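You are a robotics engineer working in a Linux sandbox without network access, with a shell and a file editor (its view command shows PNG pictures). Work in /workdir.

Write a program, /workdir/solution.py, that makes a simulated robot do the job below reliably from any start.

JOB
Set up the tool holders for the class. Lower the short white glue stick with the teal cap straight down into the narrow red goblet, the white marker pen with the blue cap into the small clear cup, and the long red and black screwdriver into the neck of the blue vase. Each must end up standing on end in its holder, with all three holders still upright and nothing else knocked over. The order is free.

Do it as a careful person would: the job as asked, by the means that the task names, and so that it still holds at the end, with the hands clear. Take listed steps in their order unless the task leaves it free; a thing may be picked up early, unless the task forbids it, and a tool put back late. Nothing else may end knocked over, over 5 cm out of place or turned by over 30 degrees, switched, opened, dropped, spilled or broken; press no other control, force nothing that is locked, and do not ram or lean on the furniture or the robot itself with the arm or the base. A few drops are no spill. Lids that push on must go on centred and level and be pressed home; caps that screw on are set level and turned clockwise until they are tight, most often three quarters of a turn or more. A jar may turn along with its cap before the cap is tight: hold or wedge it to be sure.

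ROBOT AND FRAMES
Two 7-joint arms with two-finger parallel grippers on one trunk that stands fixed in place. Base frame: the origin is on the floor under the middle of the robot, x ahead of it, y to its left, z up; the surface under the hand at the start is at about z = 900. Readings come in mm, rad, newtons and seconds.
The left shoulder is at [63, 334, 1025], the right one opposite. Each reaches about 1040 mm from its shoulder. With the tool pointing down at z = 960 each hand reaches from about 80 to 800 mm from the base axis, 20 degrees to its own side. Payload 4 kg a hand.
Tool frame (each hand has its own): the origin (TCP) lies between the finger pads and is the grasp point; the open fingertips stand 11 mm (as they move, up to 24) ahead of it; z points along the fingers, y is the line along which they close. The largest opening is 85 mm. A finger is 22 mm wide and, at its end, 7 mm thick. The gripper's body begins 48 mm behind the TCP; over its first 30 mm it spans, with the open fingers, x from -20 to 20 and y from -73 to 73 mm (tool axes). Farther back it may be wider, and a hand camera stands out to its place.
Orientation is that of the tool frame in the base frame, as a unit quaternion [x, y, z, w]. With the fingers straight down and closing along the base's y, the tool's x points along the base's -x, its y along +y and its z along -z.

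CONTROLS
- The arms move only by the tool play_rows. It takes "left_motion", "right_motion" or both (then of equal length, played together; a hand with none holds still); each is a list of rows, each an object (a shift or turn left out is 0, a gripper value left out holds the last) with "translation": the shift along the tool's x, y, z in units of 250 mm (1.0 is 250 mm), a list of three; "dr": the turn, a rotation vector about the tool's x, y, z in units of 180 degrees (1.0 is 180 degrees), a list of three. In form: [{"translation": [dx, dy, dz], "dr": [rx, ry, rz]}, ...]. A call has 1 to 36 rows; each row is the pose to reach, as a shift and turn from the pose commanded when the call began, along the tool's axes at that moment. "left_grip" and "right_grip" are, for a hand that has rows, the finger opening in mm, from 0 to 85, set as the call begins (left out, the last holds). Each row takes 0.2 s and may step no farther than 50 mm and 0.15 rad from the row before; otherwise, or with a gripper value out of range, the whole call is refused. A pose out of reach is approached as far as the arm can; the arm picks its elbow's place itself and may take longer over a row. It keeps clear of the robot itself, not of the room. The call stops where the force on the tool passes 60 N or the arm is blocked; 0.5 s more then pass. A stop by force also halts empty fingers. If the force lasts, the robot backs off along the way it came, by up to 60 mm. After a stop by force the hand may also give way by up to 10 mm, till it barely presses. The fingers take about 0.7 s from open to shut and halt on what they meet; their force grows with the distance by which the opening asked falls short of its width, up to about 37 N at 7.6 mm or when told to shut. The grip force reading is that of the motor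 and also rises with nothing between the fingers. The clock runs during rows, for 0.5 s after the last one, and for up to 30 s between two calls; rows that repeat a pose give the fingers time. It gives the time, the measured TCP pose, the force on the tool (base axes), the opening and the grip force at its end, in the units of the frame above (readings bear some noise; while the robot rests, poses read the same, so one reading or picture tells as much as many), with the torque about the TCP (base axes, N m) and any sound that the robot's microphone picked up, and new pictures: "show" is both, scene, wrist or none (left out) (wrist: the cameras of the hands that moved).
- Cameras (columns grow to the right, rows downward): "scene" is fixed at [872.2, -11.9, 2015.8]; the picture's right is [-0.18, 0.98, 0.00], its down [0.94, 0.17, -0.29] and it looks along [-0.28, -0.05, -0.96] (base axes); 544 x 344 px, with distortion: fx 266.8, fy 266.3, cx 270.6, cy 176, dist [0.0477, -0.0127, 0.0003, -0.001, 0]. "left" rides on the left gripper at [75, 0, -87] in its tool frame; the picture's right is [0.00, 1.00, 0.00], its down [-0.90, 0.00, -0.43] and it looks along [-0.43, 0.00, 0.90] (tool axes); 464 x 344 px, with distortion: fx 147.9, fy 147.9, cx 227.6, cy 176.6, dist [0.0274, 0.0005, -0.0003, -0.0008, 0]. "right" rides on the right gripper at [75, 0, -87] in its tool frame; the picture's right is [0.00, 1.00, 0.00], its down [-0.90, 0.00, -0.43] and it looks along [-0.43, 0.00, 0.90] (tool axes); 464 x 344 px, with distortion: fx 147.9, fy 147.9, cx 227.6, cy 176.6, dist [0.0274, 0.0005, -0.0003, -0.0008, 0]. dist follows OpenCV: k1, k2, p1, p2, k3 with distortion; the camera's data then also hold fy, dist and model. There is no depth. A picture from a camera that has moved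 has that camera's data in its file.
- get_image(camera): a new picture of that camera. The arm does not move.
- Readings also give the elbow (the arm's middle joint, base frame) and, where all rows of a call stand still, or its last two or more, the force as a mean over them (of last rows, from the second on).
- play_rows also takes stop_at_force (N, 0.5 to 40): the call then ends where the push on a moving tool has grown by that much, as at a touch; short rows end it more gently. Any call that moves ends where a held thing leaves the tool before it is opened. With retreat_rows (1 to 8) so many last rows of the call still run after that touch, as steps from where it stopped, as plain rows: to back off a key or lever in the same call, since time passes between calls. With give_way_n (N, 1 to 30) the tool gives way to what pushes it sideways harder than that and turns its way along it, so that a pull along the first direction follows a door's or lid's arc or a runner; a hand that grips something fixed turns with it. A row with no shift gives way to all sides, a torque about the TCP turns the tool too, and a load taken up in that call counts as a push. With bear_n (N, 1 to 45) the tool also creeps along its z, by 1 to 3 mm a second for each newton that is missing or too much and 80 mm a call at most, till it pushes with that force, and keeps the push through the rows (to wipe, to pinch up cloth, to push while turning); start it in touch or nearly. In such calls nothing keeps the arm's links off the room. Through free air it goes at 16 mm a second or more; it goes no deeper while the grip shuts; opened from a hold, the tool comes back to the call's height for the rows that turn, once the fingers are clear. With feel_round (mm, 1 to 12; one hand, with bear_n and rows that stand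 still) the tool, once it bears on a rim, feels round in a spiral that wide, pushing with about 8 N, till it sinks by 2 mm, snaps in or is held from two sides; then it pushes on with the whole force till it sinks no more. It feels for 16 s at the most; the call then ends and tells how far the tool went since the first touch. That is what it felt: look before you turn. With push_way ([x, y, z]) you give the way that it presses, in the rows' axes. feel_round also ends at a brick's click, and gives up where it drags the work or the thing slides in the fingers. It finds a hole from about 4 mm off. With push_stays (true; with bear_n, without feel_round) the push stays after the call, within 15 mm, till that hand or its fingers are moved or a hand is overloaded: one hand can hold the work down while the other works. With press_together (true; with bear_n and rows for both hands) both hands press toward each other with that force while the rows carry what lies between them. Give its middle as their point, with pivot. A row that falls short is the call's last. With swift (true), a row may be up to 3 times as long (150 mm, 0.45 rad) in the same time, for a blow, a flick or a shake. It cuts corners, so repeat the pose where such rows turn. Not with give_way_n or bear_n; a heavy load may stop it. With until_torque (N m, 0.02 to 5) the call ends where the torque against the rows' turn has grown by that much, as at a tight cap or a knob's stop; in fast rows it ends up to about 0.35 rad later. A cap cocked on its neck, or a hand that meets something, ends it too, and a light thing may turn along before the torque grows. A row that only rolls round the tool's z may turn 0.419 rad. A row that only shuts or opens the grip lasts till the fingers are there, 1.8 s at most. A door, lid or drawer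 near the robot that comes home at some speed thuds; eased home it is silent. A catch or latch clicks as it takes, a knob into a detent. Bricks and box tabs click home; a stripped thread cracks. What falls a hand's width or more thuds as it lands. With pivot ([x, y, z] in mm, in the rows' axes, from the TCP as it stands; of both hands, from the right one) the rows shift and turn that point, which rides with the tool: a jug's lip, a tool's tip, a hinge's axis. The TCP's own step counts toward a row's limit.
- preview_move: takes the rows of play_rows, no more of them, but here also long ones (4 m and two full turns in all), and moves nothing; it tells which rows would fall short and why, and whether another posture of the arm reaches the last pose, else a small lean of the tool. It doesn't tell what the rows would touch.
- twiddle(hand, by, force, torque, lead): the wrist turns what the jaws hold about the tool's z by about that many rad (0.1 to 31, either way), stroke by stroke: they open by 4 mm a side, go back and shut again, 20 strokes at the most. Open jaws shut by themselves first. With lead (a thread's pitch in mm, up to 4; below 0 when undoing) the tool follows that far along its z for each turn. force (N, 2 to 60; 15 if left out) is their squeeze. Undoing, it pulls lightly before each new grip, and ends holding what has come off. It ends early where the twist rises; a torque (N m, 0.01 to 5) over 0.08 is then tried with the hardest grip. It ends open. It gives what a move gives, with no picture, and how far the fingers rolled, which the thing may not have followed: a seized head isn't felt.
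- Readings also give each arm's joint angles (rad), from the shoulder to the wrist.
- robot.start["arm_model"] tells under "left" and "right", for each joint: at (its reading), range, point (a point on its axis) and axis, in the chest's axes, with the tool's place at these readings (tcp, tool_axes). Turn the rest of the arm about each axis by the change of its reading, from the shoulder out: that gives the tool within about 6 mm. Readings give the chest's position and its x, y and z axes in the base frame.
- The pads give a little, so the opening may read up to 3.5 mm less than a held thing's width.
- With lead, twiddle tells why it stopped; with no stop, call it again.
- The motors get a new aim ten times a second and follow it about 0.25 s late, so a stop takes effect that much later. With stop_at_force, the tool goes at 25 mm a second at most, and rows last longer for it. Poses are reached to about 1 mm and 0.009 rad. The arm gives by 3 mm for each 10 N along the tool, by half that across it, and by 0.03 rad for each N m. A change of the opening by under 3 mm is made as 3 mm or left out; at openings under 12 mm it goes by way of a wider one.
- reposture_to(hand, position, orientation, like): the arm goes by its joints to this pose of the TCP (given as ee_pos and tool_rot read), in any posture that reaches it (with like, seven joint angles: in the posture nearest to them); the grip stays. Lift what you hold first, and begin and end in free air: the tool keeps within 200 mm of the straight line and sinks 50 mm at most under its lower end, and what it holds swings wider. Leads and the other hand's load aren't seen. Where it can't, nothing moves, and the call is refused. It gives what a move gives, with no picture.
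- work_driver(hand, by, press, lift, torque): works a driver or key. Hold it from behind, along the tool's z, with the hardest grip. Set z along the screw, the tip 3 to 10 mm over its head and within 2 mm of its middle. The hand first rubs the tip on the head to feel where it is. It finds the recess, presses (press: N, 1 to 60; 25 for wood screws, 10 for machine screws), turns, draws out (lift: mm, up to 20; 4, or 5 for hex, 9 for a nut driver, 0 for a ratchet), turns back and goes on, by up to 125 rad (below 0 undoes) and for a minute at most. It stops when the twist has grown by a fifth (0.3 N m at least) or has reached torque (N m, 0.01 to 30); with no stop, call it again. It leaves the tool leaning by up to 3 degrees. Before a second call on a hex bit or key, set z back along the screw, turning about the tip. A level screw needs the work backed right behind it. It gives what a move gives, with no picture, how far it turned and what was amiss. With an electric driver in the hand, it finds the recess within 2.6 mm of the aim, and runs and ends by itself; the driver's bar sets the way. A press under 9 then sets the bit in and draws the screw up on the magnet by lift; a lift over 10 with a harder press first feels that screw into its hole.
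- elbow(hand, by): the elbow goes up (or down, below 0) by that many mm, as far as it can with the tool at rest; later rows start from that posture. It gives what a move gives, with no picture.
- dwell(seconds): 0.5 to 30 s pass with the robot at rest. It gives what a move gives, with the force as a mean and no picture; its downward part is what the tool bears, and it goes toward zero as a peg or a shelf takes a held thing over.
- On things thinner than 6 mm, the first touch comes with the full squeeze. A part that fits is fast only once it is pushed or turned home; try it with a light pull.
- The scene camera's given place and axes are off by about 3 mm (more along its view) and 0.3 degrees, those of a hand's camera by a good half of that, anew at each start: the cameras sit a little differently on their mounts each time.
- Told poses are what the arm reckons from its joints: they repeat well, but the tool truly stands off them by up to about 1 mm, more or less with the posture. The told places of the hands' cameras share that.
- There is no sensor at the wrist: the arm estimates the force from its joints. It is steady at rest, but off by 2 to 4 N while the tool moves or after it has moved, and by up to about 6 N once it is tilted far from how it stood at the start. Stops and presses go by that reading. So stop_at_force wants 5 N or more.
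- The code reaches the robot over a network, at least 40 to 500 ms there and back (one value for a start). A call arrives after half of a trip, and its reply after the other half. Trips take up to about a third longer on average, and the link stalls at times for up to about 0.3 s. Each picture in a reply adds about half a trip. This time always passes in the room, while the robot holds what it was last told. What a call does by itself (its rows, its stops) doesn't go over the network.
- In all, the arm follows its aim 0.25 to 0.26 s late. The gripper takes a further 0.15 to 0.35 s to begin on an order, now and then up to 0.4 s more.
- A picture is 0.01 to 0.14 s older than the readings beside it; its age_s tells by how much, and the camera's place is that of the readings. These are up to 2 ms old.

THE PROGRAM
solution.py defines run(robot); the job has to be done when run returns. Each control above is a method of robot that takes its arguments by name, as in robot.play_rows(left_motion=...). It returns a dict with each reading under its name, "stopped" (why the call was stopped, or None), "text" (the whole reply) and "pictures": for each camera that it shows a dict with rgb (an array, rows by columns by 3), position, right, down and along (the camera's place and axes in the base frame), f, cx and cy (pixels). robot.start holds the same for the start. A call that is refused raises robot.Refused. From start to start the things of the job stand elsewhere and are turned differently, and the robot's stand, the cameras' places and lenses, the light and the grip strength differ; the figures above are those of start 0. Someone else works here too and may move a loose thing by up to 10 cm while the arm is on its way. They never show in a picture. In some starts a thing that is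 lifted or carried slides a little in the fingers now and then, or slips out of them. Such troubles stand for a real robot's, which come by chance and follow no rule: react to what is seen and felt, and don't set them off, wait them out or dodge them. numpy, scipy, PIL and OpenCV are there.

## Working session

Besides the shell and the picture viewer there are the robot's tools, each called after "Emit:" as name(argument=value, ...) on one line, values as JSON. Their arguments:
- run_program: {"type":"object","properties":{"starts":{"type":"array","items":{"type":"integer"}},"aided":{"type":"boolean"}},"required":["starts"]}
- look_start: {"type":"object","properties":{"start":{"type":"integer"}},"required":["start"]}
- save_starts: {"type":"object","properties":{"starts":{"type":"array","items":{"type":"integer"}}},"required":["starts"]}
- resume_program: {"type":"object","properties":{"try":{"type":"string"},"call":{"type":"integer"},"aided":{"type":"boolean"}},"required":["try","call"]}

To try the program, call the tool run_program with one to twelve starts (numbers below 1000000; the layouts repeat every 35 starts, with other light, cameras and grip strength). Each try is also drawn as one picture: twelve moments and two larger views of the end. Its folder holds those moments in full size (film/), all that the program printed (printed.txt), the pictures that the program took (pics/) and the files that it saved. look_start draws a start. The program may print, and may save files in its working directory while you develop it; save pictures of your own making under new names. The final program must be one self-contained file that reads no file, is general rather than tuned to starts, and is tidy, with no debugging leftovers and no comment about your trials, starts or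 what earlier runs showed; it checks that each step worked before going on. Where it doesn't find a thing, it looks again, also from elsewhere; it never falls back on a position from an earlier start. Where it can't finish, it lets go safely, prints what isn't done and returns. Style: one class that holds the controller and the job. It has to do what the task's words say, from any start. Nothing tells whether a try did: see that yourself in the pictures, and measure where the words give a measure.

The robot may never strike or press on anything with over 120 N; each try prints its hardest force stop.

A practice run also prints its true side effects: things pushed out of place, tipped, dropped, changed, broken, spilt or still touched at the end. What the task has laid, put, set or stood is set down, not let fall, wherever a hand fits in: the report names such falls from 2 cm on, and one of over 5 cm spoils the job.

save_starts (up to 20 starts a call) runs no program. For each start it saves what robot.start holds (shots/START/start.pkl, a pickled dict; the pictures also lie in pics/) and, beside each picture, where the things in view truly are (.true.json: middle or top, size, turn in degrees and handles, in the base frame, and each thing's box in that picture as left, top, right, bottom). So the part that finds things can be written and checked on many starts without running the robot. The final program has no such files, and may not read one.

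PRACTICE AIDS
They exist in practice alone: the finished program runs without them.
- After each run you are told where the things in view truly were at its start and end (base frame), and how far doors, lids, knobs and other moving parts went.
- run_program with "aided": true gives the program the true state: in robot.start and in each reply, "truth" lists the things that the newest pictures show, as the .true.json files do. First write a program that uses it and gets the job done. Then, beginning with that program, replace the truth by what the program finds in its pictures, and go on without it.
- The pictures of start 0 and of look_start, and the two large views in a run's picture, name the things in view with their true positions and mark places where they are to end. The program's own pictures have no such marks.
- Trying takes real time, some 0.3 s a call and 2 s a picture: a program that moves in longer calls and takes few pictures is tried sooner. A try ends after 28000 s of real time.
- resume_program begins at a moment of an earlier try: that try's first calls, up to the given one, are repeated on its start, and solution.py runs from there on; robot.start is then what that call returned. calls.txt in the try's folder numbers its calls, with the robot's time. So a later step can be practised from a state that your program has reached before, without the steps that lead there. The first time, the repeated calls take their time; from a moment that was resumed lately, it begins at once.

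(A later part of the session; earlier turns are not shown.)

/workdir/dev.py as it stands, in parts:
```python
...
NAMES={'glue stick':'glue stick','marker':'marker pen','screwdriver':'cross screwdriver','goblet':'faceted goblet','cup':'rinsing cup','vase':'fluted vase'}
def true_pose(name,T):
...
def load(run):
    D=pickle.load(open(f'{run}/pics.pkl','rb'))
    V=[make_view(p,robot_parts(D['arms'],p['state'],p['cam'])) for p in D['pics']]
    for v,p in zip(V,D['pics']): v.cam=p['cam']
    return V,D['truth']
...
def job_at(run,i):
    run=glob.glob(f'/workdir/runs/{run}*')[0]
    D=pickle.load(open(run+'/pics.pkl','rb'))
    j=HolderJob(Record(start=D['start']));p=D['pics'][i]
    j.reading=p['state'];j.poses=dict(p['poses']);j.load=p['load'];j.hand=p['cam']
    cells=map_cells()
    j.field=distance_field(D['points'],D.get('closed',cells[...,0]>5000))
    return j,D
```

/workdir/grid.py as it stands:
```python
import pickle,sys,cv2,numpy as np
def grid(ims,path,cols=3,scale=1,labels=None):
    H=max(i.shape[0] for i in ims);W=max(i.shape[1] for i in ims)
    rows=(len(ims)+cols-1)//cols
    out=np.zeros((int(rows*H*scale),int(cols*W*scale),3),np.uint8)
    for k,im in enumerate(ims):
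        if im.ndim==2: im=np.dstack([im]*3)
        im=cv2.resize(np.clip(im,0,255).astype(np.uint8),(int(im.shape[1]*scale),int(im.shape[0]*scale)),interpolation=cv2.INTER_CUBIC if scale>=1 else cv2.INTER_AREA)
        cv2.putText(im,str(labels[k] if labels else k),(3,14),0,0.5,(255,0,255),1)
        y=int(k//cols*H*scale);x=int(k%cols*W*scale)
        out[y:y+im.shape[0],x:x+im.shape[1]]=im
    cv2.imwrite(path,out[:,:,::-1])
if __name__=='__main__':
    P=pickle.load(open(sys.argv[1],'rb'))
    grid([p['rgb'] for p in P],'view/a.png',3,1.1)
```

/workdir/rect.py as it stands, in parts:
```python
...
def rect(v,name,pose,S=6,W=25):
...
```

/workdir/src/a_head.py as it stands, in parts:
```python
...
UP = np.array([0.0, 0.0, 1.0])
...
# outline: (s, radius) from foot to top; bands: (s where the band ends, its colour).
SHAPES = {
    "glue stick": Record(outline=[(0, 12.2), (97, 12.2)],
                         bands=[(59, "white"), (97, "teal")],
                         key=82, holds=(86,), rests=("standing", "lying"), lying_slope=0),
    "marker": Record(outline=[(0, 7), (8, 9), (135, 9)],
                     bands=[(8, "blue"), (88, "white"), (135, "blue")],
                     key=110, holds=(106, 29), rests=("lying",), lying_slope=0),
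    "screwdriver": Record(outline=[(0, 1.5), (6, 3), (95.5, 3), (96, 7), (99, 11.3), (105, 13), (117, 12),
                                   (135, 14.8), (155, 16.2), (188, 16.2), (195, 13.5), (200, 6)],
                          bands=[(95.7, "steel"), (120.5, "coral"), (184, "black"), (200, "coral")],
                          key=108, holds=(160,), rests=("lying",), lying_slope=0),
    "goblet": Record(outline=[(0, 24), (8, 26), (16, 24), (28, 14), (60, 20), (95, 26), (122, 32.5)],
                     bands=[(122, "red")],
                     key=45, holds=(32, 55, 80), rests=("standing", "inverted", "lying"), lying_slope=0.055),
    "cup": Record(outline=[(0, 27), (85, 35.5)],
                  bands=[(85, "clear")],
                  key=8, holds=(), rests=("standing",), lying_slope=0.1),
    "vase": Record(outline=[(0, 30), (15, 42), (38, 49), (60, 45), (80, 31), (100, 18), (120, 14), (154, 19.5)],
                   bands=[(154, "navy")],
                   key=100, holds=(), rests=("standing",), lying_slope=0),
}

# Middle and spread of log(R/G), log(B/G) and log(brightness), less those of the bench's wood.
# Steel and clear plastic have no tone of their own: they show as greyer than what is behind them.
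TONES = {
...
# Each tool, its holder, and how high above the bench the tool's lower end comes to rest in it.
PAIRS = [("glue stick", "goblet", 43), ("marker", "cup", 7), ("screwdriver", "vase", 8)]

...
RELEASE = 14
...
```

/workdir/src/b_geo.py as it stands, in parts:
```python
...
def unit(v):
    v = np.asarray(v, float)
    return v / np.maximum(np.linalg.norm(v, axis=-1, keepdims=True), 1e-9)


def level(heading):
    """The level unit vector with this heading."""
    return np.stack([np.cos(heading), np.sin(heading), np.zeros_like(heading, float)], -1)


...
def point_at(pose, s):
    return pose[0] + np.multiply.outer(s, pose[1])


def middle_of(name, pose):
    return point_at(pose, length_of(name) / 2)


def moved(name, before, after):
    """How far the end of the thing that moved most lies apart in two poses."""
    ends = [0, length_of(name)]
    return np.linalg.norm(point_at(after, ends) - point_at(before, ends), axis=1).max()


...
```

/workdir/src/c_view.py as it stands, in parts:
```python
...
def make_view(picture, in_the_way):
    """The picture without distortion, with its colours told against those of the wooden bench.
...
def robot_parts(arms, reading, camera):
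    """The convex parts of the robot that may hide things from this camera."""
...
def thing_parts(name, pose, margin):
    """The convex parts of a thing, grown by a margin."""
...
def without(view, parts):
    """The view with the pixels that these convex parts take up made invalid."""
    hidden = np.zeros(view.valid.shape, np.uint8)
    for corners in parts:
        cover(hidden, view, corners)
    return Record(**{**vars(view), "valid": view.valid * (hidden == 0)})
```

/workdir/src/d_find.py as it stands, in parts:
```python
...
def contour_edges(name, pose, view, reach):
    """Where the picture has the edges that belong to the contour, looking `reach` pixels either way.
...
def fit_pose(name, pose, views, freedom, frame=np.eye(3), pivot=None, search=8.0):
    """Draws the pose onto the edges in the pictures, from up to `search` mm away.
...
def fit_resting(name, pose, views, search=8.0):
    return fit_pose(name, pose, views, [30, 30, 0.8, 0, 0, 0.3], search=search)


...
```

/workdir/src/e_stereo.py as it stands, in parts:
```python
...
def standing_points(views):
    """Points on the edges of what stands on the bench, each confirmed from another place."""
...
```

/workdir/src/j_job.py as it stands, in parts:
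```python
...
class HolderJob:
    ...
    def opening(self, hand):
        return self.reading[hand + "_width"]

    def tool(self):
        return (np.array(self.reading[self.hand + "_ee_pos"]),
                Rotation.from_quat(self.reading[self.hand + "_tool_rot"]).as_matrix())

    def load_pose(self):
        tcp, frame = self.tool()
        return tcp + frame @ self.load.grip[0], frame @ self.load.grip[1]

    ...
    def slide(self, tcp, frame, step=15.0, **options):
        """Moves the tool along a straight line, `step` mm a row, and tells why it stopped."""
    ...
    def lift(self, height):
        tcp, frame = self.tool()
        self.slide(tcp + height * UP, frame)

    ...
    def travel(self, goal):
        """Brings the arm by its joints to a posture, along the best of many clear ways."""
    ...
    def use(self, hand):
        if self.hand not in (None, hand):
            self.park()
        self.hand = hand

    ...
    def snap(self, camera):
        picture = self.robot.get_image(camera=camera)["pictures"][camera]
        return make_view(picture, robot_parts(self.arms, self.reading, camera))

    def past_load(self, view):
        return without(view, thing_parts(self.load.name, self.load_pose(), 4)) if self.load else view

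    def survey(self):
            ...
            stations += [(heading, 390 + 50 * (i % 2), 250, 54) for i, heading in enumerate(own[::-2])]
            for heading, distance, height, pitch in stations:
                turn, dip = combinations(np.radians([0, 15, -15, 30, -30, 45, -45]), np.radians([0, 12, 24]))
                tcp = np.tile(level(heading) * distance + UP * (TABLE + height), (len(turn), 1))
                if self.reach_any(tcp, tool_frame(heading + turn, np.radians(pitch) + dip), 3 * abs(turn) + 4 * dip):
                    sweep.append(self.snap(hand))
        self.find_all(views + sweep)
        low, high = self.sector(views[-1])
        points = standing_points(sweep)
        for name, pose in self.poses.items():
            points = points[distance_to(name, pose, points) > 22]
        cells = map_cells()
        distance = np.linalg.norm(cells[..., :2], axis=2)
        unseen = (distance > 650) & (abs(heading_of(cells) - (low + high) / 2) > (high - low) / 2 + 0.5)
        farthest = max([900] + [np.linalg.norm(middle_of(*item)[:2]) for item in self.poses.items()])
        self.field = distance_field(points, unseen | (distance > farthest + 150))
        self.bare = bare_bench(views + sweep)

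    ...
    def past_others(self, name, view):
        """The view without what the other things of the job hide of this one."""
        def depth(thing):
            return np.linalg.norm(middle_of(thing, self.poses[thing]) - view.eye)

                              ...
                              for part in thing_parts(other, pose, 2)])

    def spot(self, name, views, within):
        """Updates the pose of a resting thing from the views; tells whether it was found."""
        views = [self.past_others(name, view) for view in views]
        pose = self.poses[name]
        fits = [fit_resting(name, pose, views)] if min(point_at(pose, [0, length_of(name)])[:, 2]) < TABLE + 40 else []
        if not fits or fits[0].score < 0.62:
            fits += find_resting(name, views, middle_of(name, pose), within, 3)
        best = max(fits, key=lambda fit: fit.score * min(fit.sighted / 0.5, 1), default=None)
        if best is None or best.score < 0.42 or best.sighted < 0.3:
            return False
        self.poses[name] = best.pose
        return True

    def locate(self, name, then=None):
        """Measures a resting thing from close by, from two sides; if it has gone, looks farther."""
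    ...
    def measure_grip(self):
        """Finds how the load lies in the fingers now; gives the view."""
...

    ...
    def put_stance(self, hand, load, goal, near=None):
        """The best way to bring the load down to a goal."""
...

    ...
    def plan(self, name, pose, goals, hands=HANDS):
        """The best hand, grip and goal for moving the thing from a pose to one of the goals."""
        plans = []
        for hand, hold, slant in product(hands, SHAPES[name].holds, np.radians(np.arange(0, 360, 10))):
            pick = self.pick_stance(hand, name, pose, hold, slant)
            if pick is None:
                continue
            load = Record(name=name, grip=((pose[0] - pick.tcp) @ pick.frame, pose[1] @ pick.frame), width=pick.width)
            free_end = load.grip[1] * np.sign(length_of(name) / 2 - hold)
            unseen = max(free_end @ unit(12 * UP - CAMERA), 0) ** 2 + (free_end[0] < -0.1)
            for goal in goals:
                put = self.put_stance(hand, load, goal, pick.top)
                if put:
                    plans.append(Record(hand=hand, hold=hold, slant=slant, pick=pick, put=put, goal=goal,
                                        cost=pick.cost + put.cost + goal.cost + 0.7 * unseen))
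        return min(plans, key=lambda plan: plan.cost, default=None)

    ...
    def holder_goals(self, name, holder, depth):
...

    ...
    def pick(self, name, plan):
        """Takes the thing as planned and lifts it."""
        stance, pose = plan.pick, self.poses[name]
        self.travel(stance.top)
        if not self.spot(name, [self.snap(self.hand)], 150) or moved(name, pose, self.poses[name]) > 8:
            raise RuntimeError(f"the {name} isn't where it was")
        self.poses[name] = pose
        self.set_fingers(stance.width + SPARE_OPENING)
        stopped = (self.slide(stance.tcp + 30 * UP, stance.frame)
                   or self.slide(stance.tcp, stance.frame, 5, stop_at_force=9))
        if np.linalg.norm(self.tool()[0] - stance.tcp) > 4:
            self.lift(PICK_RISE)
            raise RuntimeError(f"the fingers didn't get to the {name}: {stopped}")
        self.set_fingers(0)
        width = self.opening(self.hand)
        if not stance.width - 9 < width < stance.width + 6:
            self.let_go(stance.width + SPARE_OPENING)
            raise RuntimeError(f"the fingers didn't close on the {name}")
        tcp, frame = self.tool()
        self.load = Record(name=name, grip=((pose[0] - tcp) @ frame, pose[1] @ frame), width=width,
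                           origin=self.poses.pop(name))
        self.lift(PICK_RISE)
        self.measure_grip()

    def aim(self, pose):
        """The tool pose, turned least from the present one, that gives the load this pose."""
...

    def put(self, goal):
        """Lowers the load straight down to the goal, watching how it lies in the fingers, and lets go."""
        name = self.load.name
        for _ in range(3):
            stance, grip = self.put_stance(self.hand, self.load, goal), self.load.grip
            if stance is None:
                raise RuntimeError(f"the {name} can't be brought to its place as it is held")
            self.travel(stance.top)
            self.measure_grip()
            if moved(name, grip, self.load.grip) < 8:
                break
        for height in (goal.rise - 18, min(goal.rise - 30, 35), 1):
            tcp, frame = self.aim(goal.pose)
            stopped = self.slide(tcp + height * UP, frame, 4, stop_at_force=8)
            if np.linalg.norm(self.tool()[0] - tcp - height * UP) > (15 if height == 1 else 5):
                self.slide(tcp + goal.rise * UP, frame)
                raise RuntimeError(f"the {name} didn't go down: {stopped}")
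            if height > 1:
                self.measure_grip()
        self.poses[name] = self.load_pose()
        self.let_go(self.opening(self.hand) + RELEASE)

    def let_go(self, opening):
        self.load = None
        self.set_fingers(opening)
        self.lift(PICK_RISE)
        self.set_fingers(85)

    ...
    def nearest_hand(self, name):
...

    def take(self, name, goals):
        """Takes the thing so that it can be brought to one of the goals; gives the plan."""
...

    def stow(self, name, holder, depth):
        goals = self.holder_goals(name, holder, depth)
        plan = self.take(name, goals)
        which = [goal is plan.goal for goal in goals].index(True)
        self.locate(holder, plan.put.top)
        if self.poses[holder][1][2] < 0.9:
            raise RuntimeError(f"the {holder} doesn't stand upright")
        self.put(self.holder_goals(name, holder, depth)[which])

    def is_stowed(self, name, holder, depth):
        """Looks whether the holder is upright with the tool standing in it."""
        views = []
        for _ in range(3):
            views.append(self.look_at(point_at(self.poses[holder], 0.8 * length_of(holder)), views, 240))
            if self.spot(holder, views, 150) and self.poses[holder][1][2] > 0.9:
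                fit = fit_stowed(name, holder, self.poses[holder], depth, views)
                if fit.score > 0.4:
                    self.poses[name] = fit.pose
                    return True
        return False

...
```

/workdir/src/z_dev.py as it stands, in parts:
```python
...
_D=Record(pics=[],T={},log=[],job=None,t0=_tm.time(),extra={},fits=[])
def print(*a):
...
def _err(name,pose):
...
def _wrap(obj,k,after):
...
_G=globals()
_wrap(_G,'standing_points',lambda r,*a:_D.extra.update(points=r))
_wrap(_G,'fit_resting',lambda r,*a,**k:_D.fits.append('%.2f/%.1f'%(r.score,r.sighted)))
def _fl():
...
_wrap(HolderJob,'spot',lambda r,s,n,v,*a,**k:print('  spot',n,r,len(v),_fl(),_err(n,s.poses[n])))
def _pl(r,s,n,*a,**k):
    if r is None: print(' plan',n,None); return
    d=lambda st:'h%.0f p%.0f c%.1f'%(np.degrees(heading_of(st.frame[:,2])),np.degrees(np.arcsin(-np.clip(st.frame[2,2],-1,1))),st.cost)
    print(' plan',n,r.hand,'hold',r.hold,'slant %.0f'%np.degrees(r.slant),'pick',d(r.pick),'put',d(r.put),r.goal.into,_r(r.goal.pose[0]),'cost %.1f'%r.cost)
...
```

View /workdir/view/a.png

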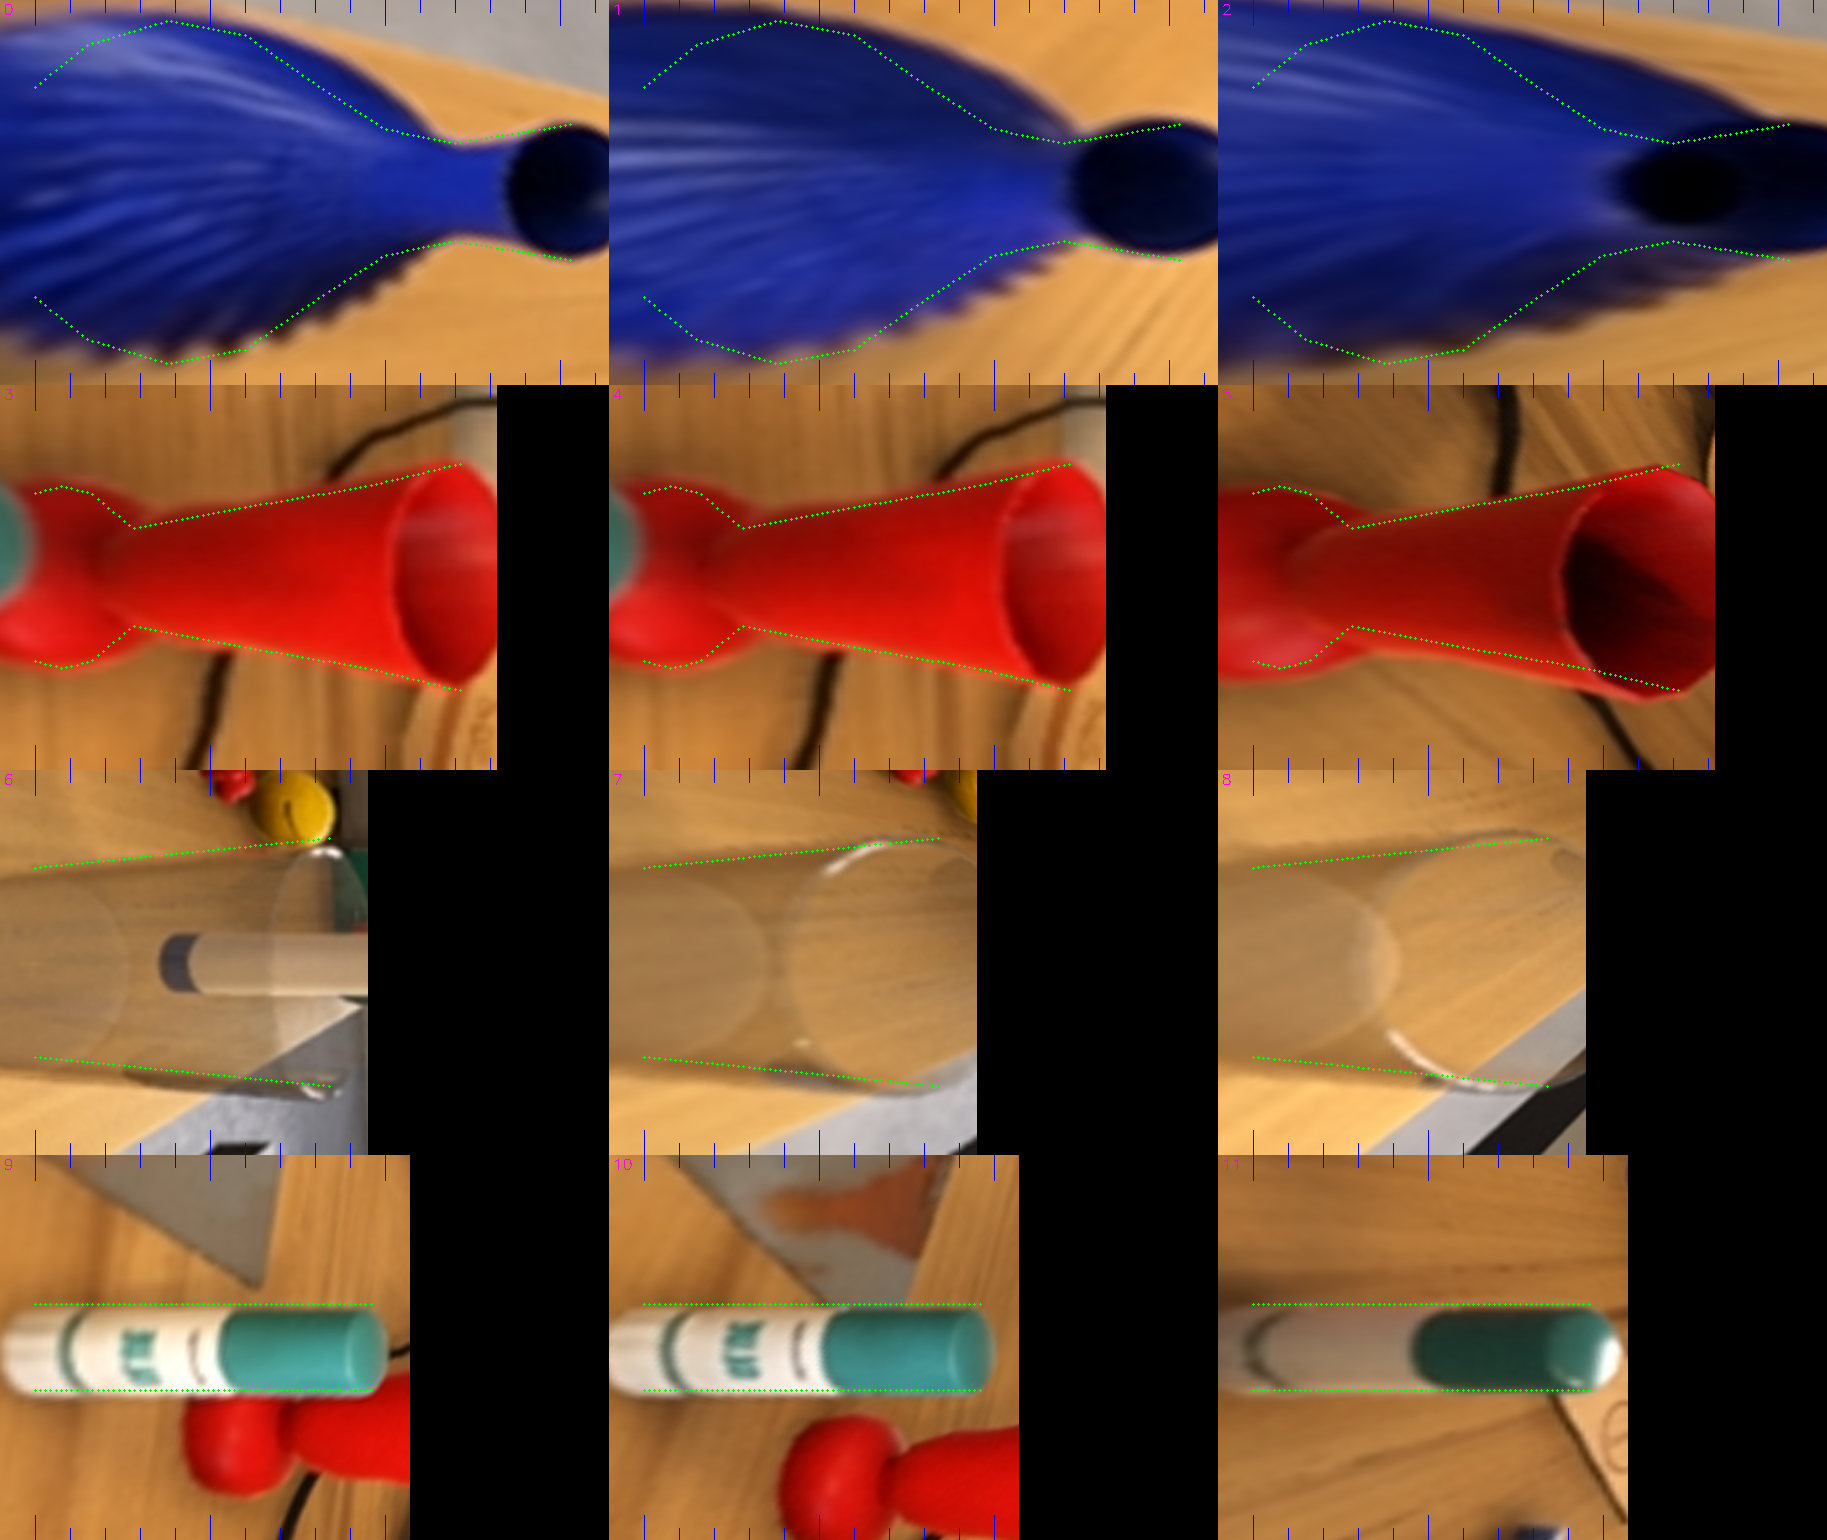

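```bash
cd /workdir && cat > t_bundle.py <<'E'
# t_bundle.py NAME run... : fits the radii / band borders / length of a shape
exec(open('/workdir/dev.py').read())
def tp(name,T):
    t=T.get(NAMES[name])
    if t is None: return None
    c=np.array(t['centre'])
    if name=='screwdriver':
        if t['tilt']==0: u=-level(np.radians(t['yaw']))
        else: return None
        return c-98.5*u,u
    return true_pose(name,T)
name=sys.argv[1];obs=[]
for r in sys.argv[2:]:
  for run in glob.glob(f'runs/{r}*'):
    D=pickle.load(open(run+'/pics.pkl','rb'))
    for p in D['pics']:
        T=p.get('T',D['truth']);pose=tp(name,T)
        if pose is None or p['cam']=='scene' or np.linalg.norm(middle_of(name,pose)-p['position'])>400: continue
        v=make_view(p,robot_parts(D['arms'],p['state'],p['cam']))
        f=fit_pose(name,pose,[v],[2,2,2,.01,.01,.02],search=4)
        if f.sighted>0.6 and f.score>0.3: obs.append((v,pose))
print(len(obs))
S=SHAPES[name]
for it in range(8):
    K=np.array(S.outline,float);n=len(K);nb=len(S.bands)
    A=np.eye(n+nb+1)*3;b=np.zeros(n+nb+1);sc=[]
    for v,pose in obs:
        f=fit_pose(name,pose,[v],[2,2,2,.01,.01,.02],search=4);sc.append(f.score);P=f.pose
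        scale=v.focal/np.linalg.norm(middle_of(name,P)-v.eye)
        pts,sl,off,sure,band,_=contour_edges(name,P,v,max(2.5,(5 if it<3 else 2)*scale))
        s=(pts-P[0])@P[1];rad=unit(pts-point_at(P,s))
        J=np.stack([np.interp(s,K[:,0],np.eye(n)[k]) for k in range(n)],1)*(sl*rad).sum(1)[:,None]
        ax=sl@P[1]
        Jb=np.stack([(abs(s-e-0.01)<1e-4)*ax for e,_ in S.bands[:-1]]+[(s>K[-1,0]-0.01)*ax,(s<0.01)*ax],1)
        mid=middle_of(name,P);Jp=np.hstack([sl,np.cross(pts-mid,sl)])
        w=0.3*sure/(1+(off/1.5)**2);J=np.hstack([J,Jb])
        pr=np.diag(1/np.array([2,2,2,.01,.01,.02])**2)
        d0=np.r_[mid-middle_of(name,pose),np.cross(pose[1],P[1])]
        Hp=Jp.T@(Jp*w[:,None])+pr;C=J.T@(Jp*w[:,None]);gp=Jp.T@(off*w)-pr@d0
        A+=J.T@(J*w[:,None])-C@np.linalg.solve(Hp,C.T);b+=J.T@(off*w)-C@np.linalg.solve(Hp,gp)
    d=np.linalg.solve(A,b)
    K[:,1]+=d[:n]
    S.outline=[tuple(k) for k in K.tolist()]
    S.bands=[(e+d[n+i] if i<nb-1 else e,c) for i,(e,c) in enumerate(S.bands)]
    print(it,np.mean(sc).round(3),'top,foot',d[-2:].round(1))
print([(round(a,1),round(b,1)) for a,b in S.outline],[(round(float(a),1),c) for a,c in S.bands]);print(np.sqrt(np.diag(np.linalg.inv(A))).round(2))
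E
python3 - <<'E'
s=open('/workdir/src/a_head.py').read()
s=s.replace("[(0, 30), (15, 42), (38, 49), (60, 45), (80, 31), (100, 18), (120, 14), (154, 19.5)]","[(0, 30), (15, 42), (30, 48), (45, 48), (60, 43), (80, 31), (100, 16), (120, 11), (135, 13), (154, 19.5)]")
s=s.replace("[(0, 24), (8, 26), (16, 24), (28, 14), (60, 20), (95, 26), (122, 32.5)]","[(0, 23), (8, 27), (18, 25), (32, 14), (48, 18), (95, 27), (122, 32.5)]")
open('/workdir/src/a_head.py','w').write(s)
E
(python3 t_bundle.py vase 005 006 008 > b1.txt; python3 t_bundle.py goblet 005 006 008 >> b1.txt;  python3 t_bundle.py cup 005 006 008 >> b1.txt) & (python3 t_bundle.py screwdriver 005 006 008 > b2.txt; python3 t_bundle.py marker 005 006 008 >> b2.txt; python3 t_bundle.py "glue stick" 005 006 008 >> b2.txt); wait; cat b1.txt b2.txt | grep -v "^[1-6] "
```

```text
49
0 0.655 top,foot [-1.5  0. ]
7 0.682 top,foot [-0.9  0.2]
[(0.0, 29.2), (15.0, 39.3), (30.0, 45.9), (45.0, 48.3), (60.0, 43.8), (80.0, 31.4), (100.0, 18.5), (120.0, 12.8), (135.0, 13.9), (154.0, 19.0)] [(154.0, 'navy')]
[0.53 0.38 0.21 0.12 0.21 0.35 0.41 0.32 0.28 0.15 0.35 0.52]
8
0 0.741 top,foot [-0.2 -0.1]
7 0.763 top,foot [-0.2  0. ]
[(0.0, 24.5), (8.0, 26.5), (18.0, 24.7), (32.0, 13.3), (48.0, 18.5), (95.0, 26.2), (122.0, 31.7)] [(122.0, 'red')]
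[0.39 0.27 0.31 0.51 0.27 0.25 0.26 0.46 0.49]
36
0 0.647 top,foot [ 0.3 -0.5]
7 0.668 top,foot [ 0.1 -0.5]
[(0.0, 26.5), (85.0, 36.7)] [(85.0, 'clear')]
[0.25 0.13 0.46 0.52]
27
0 0.789 top,foot [-0.6  0.4]
7 0.802 top,foot [-0.3  0. ]
[(0.0, -0.4), (6.0, 2.6), (95.5, 2.9), (96.0, 3.5), (99.0, 8.7), (105.0, 12.6), (117.0, 11.2), (135.0, 15.0), (155.0, 16.4), (188.0, 16.3), (195.0, 14.5), (200.0, 5.6)] [(98.0, 'steel'), (122.5, 'coral'), (183.4, 'black'), (200.0, 'coral')]
[0.51 0.18 0.18 0.56 0.43 0.3  0.29 0.26 0.23 0.27 0.37 0.52 0.32 0.33
 0.34 0.37 0.58]
20
0 0.802 top,foot [-0.7  0.4]
7 0.81 top,foot [-0.7  0.3]
[(0.0, 6.5), (8.0, 8.4), (135.0, 8.8)] [(8.4, 'blue'), (86.4, 'white'), (135.0, 'blue')]
[0.42 0.17 0.17 0.36 0.37 0.38 0.4 ]
12
0 0.787 top,foot [-0.9  0.4]
7 0.79 top,foot [-0.9  0.4]
[(0.0, 12.2), (97.0, 12.0)] [(59.1, 'white'), (97.0, 'teal')]
[0.19 0.16 0.44 0.45 0.48]
```

```bash
cd /workdir && python3 - <<'E'
s=open('/workdir/src/a_head.py').read()
a=s.index('SHAPES = {');b=s.index('# Middle and spread')
s=s[:a]+'''SHAPES = {
    "glue stick": Record(outline=[(0, 12.1), (96, 12.1)],
                         bands=[(59, "white"), (96, "teal")],
                         key=82, holds=(85,), rests=("standing", "lying"), lying_slope=0),
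    "marker": Record(outline=[(0, 6.8), (8, 8.5), (134, 8.9)],
                     bands=[(8, "blue"), (86, "white"), (134, "blue")],
                     key=110, holds=(106, 28), rests=("lying",), lying_slope=0),
    "screwdriver": Record(outline=[(0, 1.2), (6, 2.9), (95.5, 2.9), (96, 5), (99, 10), (105, 12.7), (117, 11.6),
                                   (135, 15), (155, 16.3), (188, 16.3), (195, 14), (200, 5.5)],
                          bands=[(95.7, "steel"), (121.5, "coral"), (183.5, "black"), (200, "coral")],
                          key=108, holds=(160,), rests=("lying",), lying_slope=0),
    "goblet": Record(outline=[(0, 24), (8, 26.5), (18, 24.7), (32, 13.5), (48, 18.3), (95, 26.3), (122, 31.8)],
                     bands=[(122, "red")],
                     key=45, holds=(40, 60, 80), rests=("standing", "inverted", "lying"), lying_slope=0.045),
    "cup": Record(outline=[(0, 26.5), (85, 36.3)],
                  bands=[(85, "clear")],
                  key=8, holds=(), rests=("standing",), lying_slope=0.1),
    "vase": Record(outline=[(0, 29), (15, 39.5), (30, 46), (45, 48.2), (60, 43.8), (80, 31.4), (100, 18.3),
                            (120, 12.5), (135, 13.8), (153, 19)],
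                   bands=[(153, "navy")],
                   key=100, holds=(), rests=("standing",), lying_slope=0),
}

'''+s[b:]
s=s.replace('("marker", "cup", 7), ("screwdriver", "vase", 8)','("marker", "cup", 6), ("screwdriver", "vase", 24)')
open('/workdir/src/a_head.py','w').write(s)

s=open('/workdir/src/j_job.py').read()
s=s.replace('''        points = standing_points(sweep)
        for name, pose in self.poses.items():
''','''        things = [part for name, pose in self.poses.items() for part in thing_parts(name, pose, 7)]
        points = standing_points([without(view, things) for view in sweep])
        for name, pose in self.poses.items():
''')
s=s.replace('''best.score < 0.42 or best.sighted < 0.3:''','''best.score < (0.42 if best.sighted > 0.3 else 0.62):''')
a=s.index('    def put(self, goal):');b=s.index('    def let_go')
s=s[:a]+'''    def follow_holder(self, goal, view):
        """Checks that the goal's holder still stands there; if it doesn't, finds it and moves the goal along."""
        if goal.into == "bench":
            return
        before = self.poses[goal.into]
        if not self.stands_at(goal.into, before, self.past_load(view)):
            self.locate(goal.into)
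        foot, axis = self.poses[goal.into]
        if axis[2] < 0.9:
            raise RuntimeError(f"the {goal.into} doesn't stand upright")
        goal.pose = np.append(foot[:2], goal.pose[0][2]), goal.pose[1]

    def stands_at(self, name, pose, view):
        """Whether the view agrees with this pose of a resting thing, as far as it shows that place."""
        fit = fit_resting(name, pose, [self.past_others(name, view)], 6)
        return fit.sighted < 0.15 or (fit.score > 0.22 and moved(name, pose, fit.pose) < 7)

    def put(self, goal):
        """Lowers the load straight down to the goal, watching it and the holder, and lets go."""
        name = self.load.name
        for _ in range(4):
            stance = self.put_stance(self.hand, self.load, goal)
            if stance is None:
                raise RuntimeError(f"the {name} can't be brought to its place as it is held")
            self.travel(stance.top)
            self.follow_holder(goal, self.measure_grip())
            if moved(name, (goal.pose[0] + goal.rise * UP, goal.pose[1]), self.load_pose()) < 12:
                break
        else:
            raise RuntimeError(f"the {name} didn't come over its place")
        for height in (goal.rise - 16, min(goal.rise - 30, 35), 1):
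            tcp, frame = self.aim(goal.pose)
            stopped = self.slide(tcp + height * UP, frame, 4, stop_at_force=8)
            went = np.linalg.norm(self.tool()[0] - tcp - height * UP) < (15 if height == 1 else 5)
            view = self.measure_grip() if height > 35 else self.snap(self.hand)
            if not went or not (goal.into == "bench" or self.stands_at(goal.into, self.poses[goal.into], self.past_load(view))):
                self.slide(tcp + goal.rise * UP, frame)
                raise RuntimeError(f"the {name} didn't go down freely: {stopped}")
        self.poses[name] = self.load_pose()
        self.let_go(self.opening(self.hand) + RELEASE)

'''+s[b:]
a=s.index('    def stow(self');b=s.index('    def is_stowed')
s=s[:a]+'''    def stow(self, name, holder, depth):
        plan = self.plan(name, self.poses[name], self.holder_goals(name, holder, depth))
        self.use(plan.hand if plan else self.nearest_hand(holder))
        self.locate(holder)
        if self.poses[holder][1][2] < 0.9:
            raise RuntimeError(f"the {holder} doesn't stand upright")
        self.put(self.take(name, self.holder_goals(name, holder, depth)).goal)

'''+s[b:]
s=s.replace('''        if not self.spot(name, [self.snap(self.hand)], 150) or moved(name, pose, self.poses[name]) > 8:
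            raise RuntimeError(f"the {name} isn't where it was")
        self.poses[name] = pose
''','''        if not self.stands_at(name, pose, self.snap(self.hand)):
            raise RuntimeError(f"the {name} isn't where it was")
''')
s=s.replace("+ (free_end[0] < -0.1)","+ 3 * (free_end[0] < -0.1)")
open('/workdir/src/j_job.py','w').write(s)
s=open('/workdir/src/z_dev.py').read()
s=s.replace("_wrap(_G,'standing_points',lambda r,*a:_D.extra.update(points=r))","_wrap(_G,'distance_field',lambda r,p,c:_D.extra.update(points=p,closed=c))\n_wrap(_G,'bare_bench',lambda r,*a:_D.extra.update(bare=r))")
s=s.replace("def _pl(","_wrap(HolderJob,'stands_at',lambda r,s,n,p,v:print('  stands',n,r,_fl(),_err(n,_D.last.pose),'moved %.1f'%moved(n,p,_D.last.pose)))\ndef _pl(")
s=s.replace("lambda r,*a,**k:_D.fits.append('%.2f/%.1f'%(r.score,r.sighted))","lambda r,*a,**k:(_D.fits.append('%.2f/%.1f'%(r.score,r.sighted)),setattr(_D,'last',r))")
open('/workdir/src/z_dev.py','w').write(s)
s=open('/workdir/dev.py').read()
s=s.replace("    return j,D","    j.bare=D.get('bare')\n    return j,D")
open('/workdir/dev.py','w').write(s)
E
./build.sh dev
```

```text
1312 solution.py
```

Emit:
run_program(starts=[1,2,3], aided=true)

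```text
start 1: the program ran to its end; ended at 587 s after 343 calls; force stops 0; side effects: none; picture: runs/009_start1/film.png
truly, at the start (base frame, mm): marker pen middle [541.0, -52.0, 909.0], turned -144.0 degrees; rinsing cup middle [416.0, 71.0, 943.0], turned -40.0 degrees; glue stick middle [690.0, -78.0, 948.0], turned -115.0 degrees; faceted goblet middle [784.0, -70.0, 961.0], turned -173.0 degrees; cross screwdriver middle [378.0, -206.0, 915.0], turned 142.0 degrees; fluted vase middle [307.0, -430.0, 977.0], turned 56.0 degrees; small toad figurine middle [497.0, 156.0, 909.0], turned 26.0 degrees; cracked printed ball middle [488.0, 195.0, 917.0], turned 109.0 degrees; large printer power switch middle [420.0, 267.0, 926.0], slid to 0.0 (shut 0.0, open 9.0); cracked beehive figurine middle [560.0, 100.0, 922.0], turned 52.0 degrees; toad figurine middle [564.0, 167.0, 920.0], turned -105.0 degrees; print button middle [382.0, 303.0, 924.0], slid to -0.0 (shut 0.0, open 2.0); gnome figurine middle [522.0, -205.0, 937.0], turned -105.0 degrees; owl figurine middle [518.0, -151.0, 930.0], turned -80.0 degrees; penguin figurine middle [519.0, -261.0, 927.0], turned -70.0 degrees; large printer heat button middle [382.0, 331.0, 924.0], slid to -0.0 (shut 0.0, open 2.0)
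truly, at the end (base frame, mm): marker pen middle [542.0, -50.0, 910.0], turned -145.0 degrees; rinsing cup middle [416.0, 71.0, 943.0], turned -40.0 degrees; glue stick middle [690.0, -78.0, 948.0], turned -115.0 degrees; faceted goblet middle [784.0, -70.0, 961.0], turned -173.0 degrees; cross screwdriver middle [306.0, -427.0, 1036.0], turned 93.0 degrees; fluted vase middle [306.0, -431.0, 977.0], turned 56.0 degrees; large printer heat button middle [382.0, 331.0, 924.0], slid to -0.0 (shut 0.0, open 2.0); model dial middle [390.0, 476.0, 936.0], turned to 0.0 degrees (shut -45.0, open 45.0); large printer power switch middle [420.0, 267.0, 926.0], slid to 0.0 (shut 0.0, open 9.0); gold build plate middle [524.0, 393.0, 982.0], turned -90.0 degrees; print bed middle [525.0, 393.0, 975.0], slid to 0.0 (shut 0.0, open 210.0); fox figurine middle [517.0, -321.0, 925.0], turned -100.0 degrees; chick figurine middle [522.0, -370.0, 920.0], turned -60.0 degrees; penguin figurine middle [519.0, -261.0, 927.0], turned -70.0 degrees; cracked printed ball middle [488.0, 195.0, 917.0], turned 109.0 degrees; gnome figurine middle [522.0, -205.0, 937.0], turned -105.0 degrees
truly, parts that move: large printer power switch slides from 0 (shut) to 9 (open) mm: 0 at the start, 0 to 0 on the way, 0 at the end; print button slides from 0 (shut) to 2 (open) mm: -0 at the start, -0 to -0 on the way, -0 at the end; large printer heat button slides from 0 (shut) to 2 (open) mm: -0 at the start, -0 to -0 on the way, -0 at the end; print bed slides from 0 (shut) to 210 (open) mm: 0 at the start, 0 to 0 on the way, 0 at the end; model dial turns from -45 (shut) to 45 (open) degrees: 0 at the start, 0 to 0 on the way, 0 at the end; print head slides from -110 (shut) to 115 (open) mm: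 0 at the start, 0 to 0 on the way, 0 at the end; printer gantry slides from 0 (shut) to 130 (open) mm: -0 at the start, -0 to -0 on the way, -0 at the end; small spray bottle trigger turns from 0 (shut) to 20 (open) degrees: -0 at the start, -0 to -0 on the way, -0 at the end
  124  191 p28  Setback with the glue stick: there is no way to take the glue stick and bring it to its place
  167  243 p32  Setback with the glue stick: there is no way to take the glue stick and bring it to its place
  309  407 p50  Setback with the marker: the marker didn't come over its place
  433  562 p72  Setback with the marker: the marker didn't go down freely: None
  499  641 p86    !! play_rows stopped in row 6 (right hand): the force on the tool changed by as much as was asked; the commanded pose now lies on th
  504  646 p87  Setback with the screwdriver: the screwdriver didn't go down freely: stopped in row 6 (right hand): the force on the tool changed by a
  570  722 p101   !! play_rows stopped in row 8 (right hand): the force on the tool changed by as much as was asked; the commanded pose now lies on th

start 2: the program ran to its end; ended at 435 s after 235 calls; force stops 0; side effects: toad small was pushed out of place; picture: runs/009_start2/film.png
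truly, at the start (base frame, mm): marker pen middle [580.0, -4.0, 909.0], turned 55.0 degrees; rinsing cup middle [441.0, 63.0, 943.0], turned 172.0 degrees; glue stick middle [738.0, 50.0, 948.0], turned -142.0 degrees; faceted goblet middle [934.0, -88.0, 961.0], turned -92.0 degrees; cross screwdriver middle [380.0, -119.0, 915.0], turned 140.0 degrees; fluted vase middle [436.0, -509.0, 977.0], turned -60.0 degrees; large printer power switch middle [470.0, 317.0, 926.0], slid to 0.0 (shut 0.0, open 9.0); small toad figurine middle [547.0, 206.0, 909.0], turned 26.0 degrees; cracked printed ball middle [538.0, 245.0, 917.0], turned 109.0 degrees; gnome figurine middle [572.0, -155.0, 937.0], turned -105.0 degrees; penguin figurine middle [569.0, -211.0, 927.0], turned -70.0 degrees; owl figurine middle [568.0, -101.0, 930.0], turned -80.0 degrees; cracked beehive figurine middle [610.0, 150.0, 922.0], turned 52.0 degrees; fox figurine middle [567.0, -271.0, 925.0], turned -100.0 degrees; large printer heat button middle [432.0, 381.0, 924.0], slid to -0.0 (shut 0.0, open 2.0); toad figurine middle [614.0, 217.0, 920.0], turned -105.0 degrees
truly, at the end (base frame, mm): marker pen middle [513.0, 164.0, 908.0], turned 133.0 degrees; rinsing cup middle [453.0, 160.0, 943.0], turned 175.0 degrees; glue stick middle [738.0, 50.0, 948.0], turned -142.0 degrees; faceted goblet middle [934.0, -88.0, 961.0], turned -92.0 degrees; cross screwdriver middle [434.0, -505.0, 1035.0], turned 111.0 degrees; fluted vase middle [436.0, -509.0, 977.0], turned -60.0 degrees; gold build plate middle [574.0, 443.0, 982.0], turned -90.0 degrees; print bed middle [575.0, 443.0, 975.0], slid to 0.0 (shut 0.0, open 210.0); cracked printed ball middle [538.0, 245.0, 917.0], turned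 108.0 degrees
truly, parts that move: large printer power switch slides from 0 (shut) to 9 (open) mm: 0 at the start, 0 to 0 on the way, 0 at the end; large printer heat button slides from 0 (shut) to 2 (open) mm: -0 at the start, -0 to -0 on the way, -0 at the end; model dial turns from -45 (shut) to 45 (open) degrees: 0 at the start, 0 to 0 on the way, 0 at the end; print bed slides from 0 (shut) to 210 (open) mm: 0 at the start, 0 to 0 on the way, 0 at the end; print head slides from -110 (shut) to 115 (open) mm: 0 at the start, 0 to 0 on the way, 0 at the end; print button slides from 0 (shut) to 2 (open) mm: -0 at the start, -0 to -0 on the way, -0 at the end; small spray bottle trigger turns from 0 (shut) to 20 (open) degrees: -0 at the start, -0 to -0 on the way, -0 at the end; kitchen scale tare button slides from 0 (shut) to 2 (open) mm: -0 at the start, -0 to -0 on the way, -0 at the end
  126  178 p29  Setback with the glue stick: there is no way to take the glue stick and bring it to its place
  161  221 p33  Setback with the glue stick: there is no way to take the glue stick and bring it to its place
  218  273 p39    !! reposture_to stopped (left hand): the held thing left the tool; the commanded pose is now the measured one ['stopped (left hand):
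  220  273 p39  Setback with the marker: the marker slipped out of the fingers
  284  348 p47    !! play_rows stopped in row 6 (left hand): the held thing left the tool; the commanded pose is now the measured one ['stopped in row
  285  348 p47  Setback with the marker: the marker slipped out of the fingers
  341  421 p56    !! play_rows stopped in row 6 (right hand): the force on the tool changed by as much as was asked; the commanded pose now lies on th
  346  426 p57  Setback with the screwdriver: the screwdriver didn't go down freely: stopped in row 6 (right hand): the force on the tool changed by a
  417  527 p73    !! play_rows stopped in row 9 (right hand): the force on the tool changed by as much as was asked; the commanded pose now lies on th

start 3: the program ran to its end; ended at 422 s after 239 calls; force stops 0; side effects: none; picture: runs/009_start3/film.png
truly, at the start (base frame, mm): marker pen middle [728.0, -19.0, 909.0], turned 22.0 degrees; rinsing cup middle [391.0, -45.0, 943.0], turned 179.0 degrees; glue stick middle [738.0, 89.0, 948.0], turned -96.0 degrees; faceted goblet middle [859.0, 11.0, 961.0], turned -82.0 degrees; cross screwdriver middle [410.0, -110.0, 915.0], turned 0.0 degrees; fluted vase middle [376.0, -223.0, 977.0], turned -142.0 degrees; gnome figurine middle [572.0, -155.0, 937.0], turned -105.0 degrees; owl figurine middle [568.0, -101.0, 930.0], turned -80.0 degrees; large printer power switch middle [470.0, 317.0, 926.0], slid to 0.0 (shut 0.0, open 9.0); cracked printed ball middle [538.0, 245.0, 917.0], turned 109.0 degrees; small toad figurine middle [547.0, 206.0, 909.0], turned 26.0 degrees; penguin figurine middle [569.0, -211.0, 927.0], turned -70.0 degrees; cracked beehive figurine middle [610.0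, 150.0, 922.0], turned 52.0 degrees; fox figurine middle [567.0, -271.0, 925.0], turned -100.0 degrees; large printer heat button middle [432.0, 381.0, 924.0], slid to -0.0 (shut 0.0, open 2.0); toad figurine middle [614.0, 217.0, 920.0], turned -105.0 degrees
truly, at the end (base frame, mm): marker pen middle [730.0, -21.0, 909.0], turned 21.0 degrees; rinsing cup middle [391.0, -45.0, 943.0], turned 179.0 degrees; glue stick middle [738.0, 89.0, 948.0], turned -96.0 degrees; faceted goblet middle [859.0, 11.0, 961.0], turned -82.0 degrees; cross screwdriver middle [373.0, -220.0, 1035.0], turned 143.0 degrees; fluted vase middle [377.0, -222.0, 977.0], turned -141.0 degrees; large printer heat button middle [432.0, 381.0, 924.0], slid to -0.0 (shut 0.0, open 2.0); large printer power switch middle [470.0, 317.0, 926.0], slid to 0.0 (shut 0.0, open 9.0); model dial middle [440.0, 526.0, 936.0], turned to 0.0 degrees (shut -45.0, open 45.0); gold build plate middle [574.0, 443.0, 982.0], turned -90.0 degrees; print bed middle [575.0, 443.0, 975.0], slid to 0.0 (shut 0.0, open 210.0); cracked printed ball middle [538.0, 245.0, 917.0], turned 109.0 degrees
truly, parts that move: large printer power switch slides from 0 (shut) to 9 (open) mm: 0 at the start, 0 to 0 on the way, 0 at the end; large printer heat button slides from 0 (shut) to 2 (open) mm: -0 at the start, -0 to -0 on the way, -0 at the end; print bed slides from 0 (shut) to 210 (open) mm: 0 at the start, 0 to 0 on the way, 0 at the end; model dial turns from -45 (shut) to 45 (open) degrees: 0 at the start, 0 to 0 on the way, 0 at the end; print head slides from -110 (shut) to 115 (open) mm: 0 at the start, 0 to 0 on the way, 0 at the end; print button slides from 0 (shut) to 2 (open) mm: -0 at the start,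 -0 to -0 on the way, -0 at the end
  113  182 p27  Setback with the glue stick: there is no way to take the glue stick and bring it to its place
  144  226 p31  Setback with the glue stick: there is no way to take the glue stick and bring it to its place
  199  275 p37  Setback with the marker: a move was refused: it found no way there; nothing moved
  252  332 p48  Setback with the marker: a move was refused: it found no way there; nothing moved
  324  415 p62    !! play_rows stopped in row 6 (right hand): the force on the tool changed by as much as was asked; the commanded pose now lies on th
  329  420 p63  Setback with the screwdriver: the screwdriver didn't go down freely: stopped in row 6 (right hand): the force on the tool changed by a
  399  512 p77    !! play_rows stopped in row 8 (right hand): the force on the tool changed by as much as was asked; the commanded pose now lies on th
```

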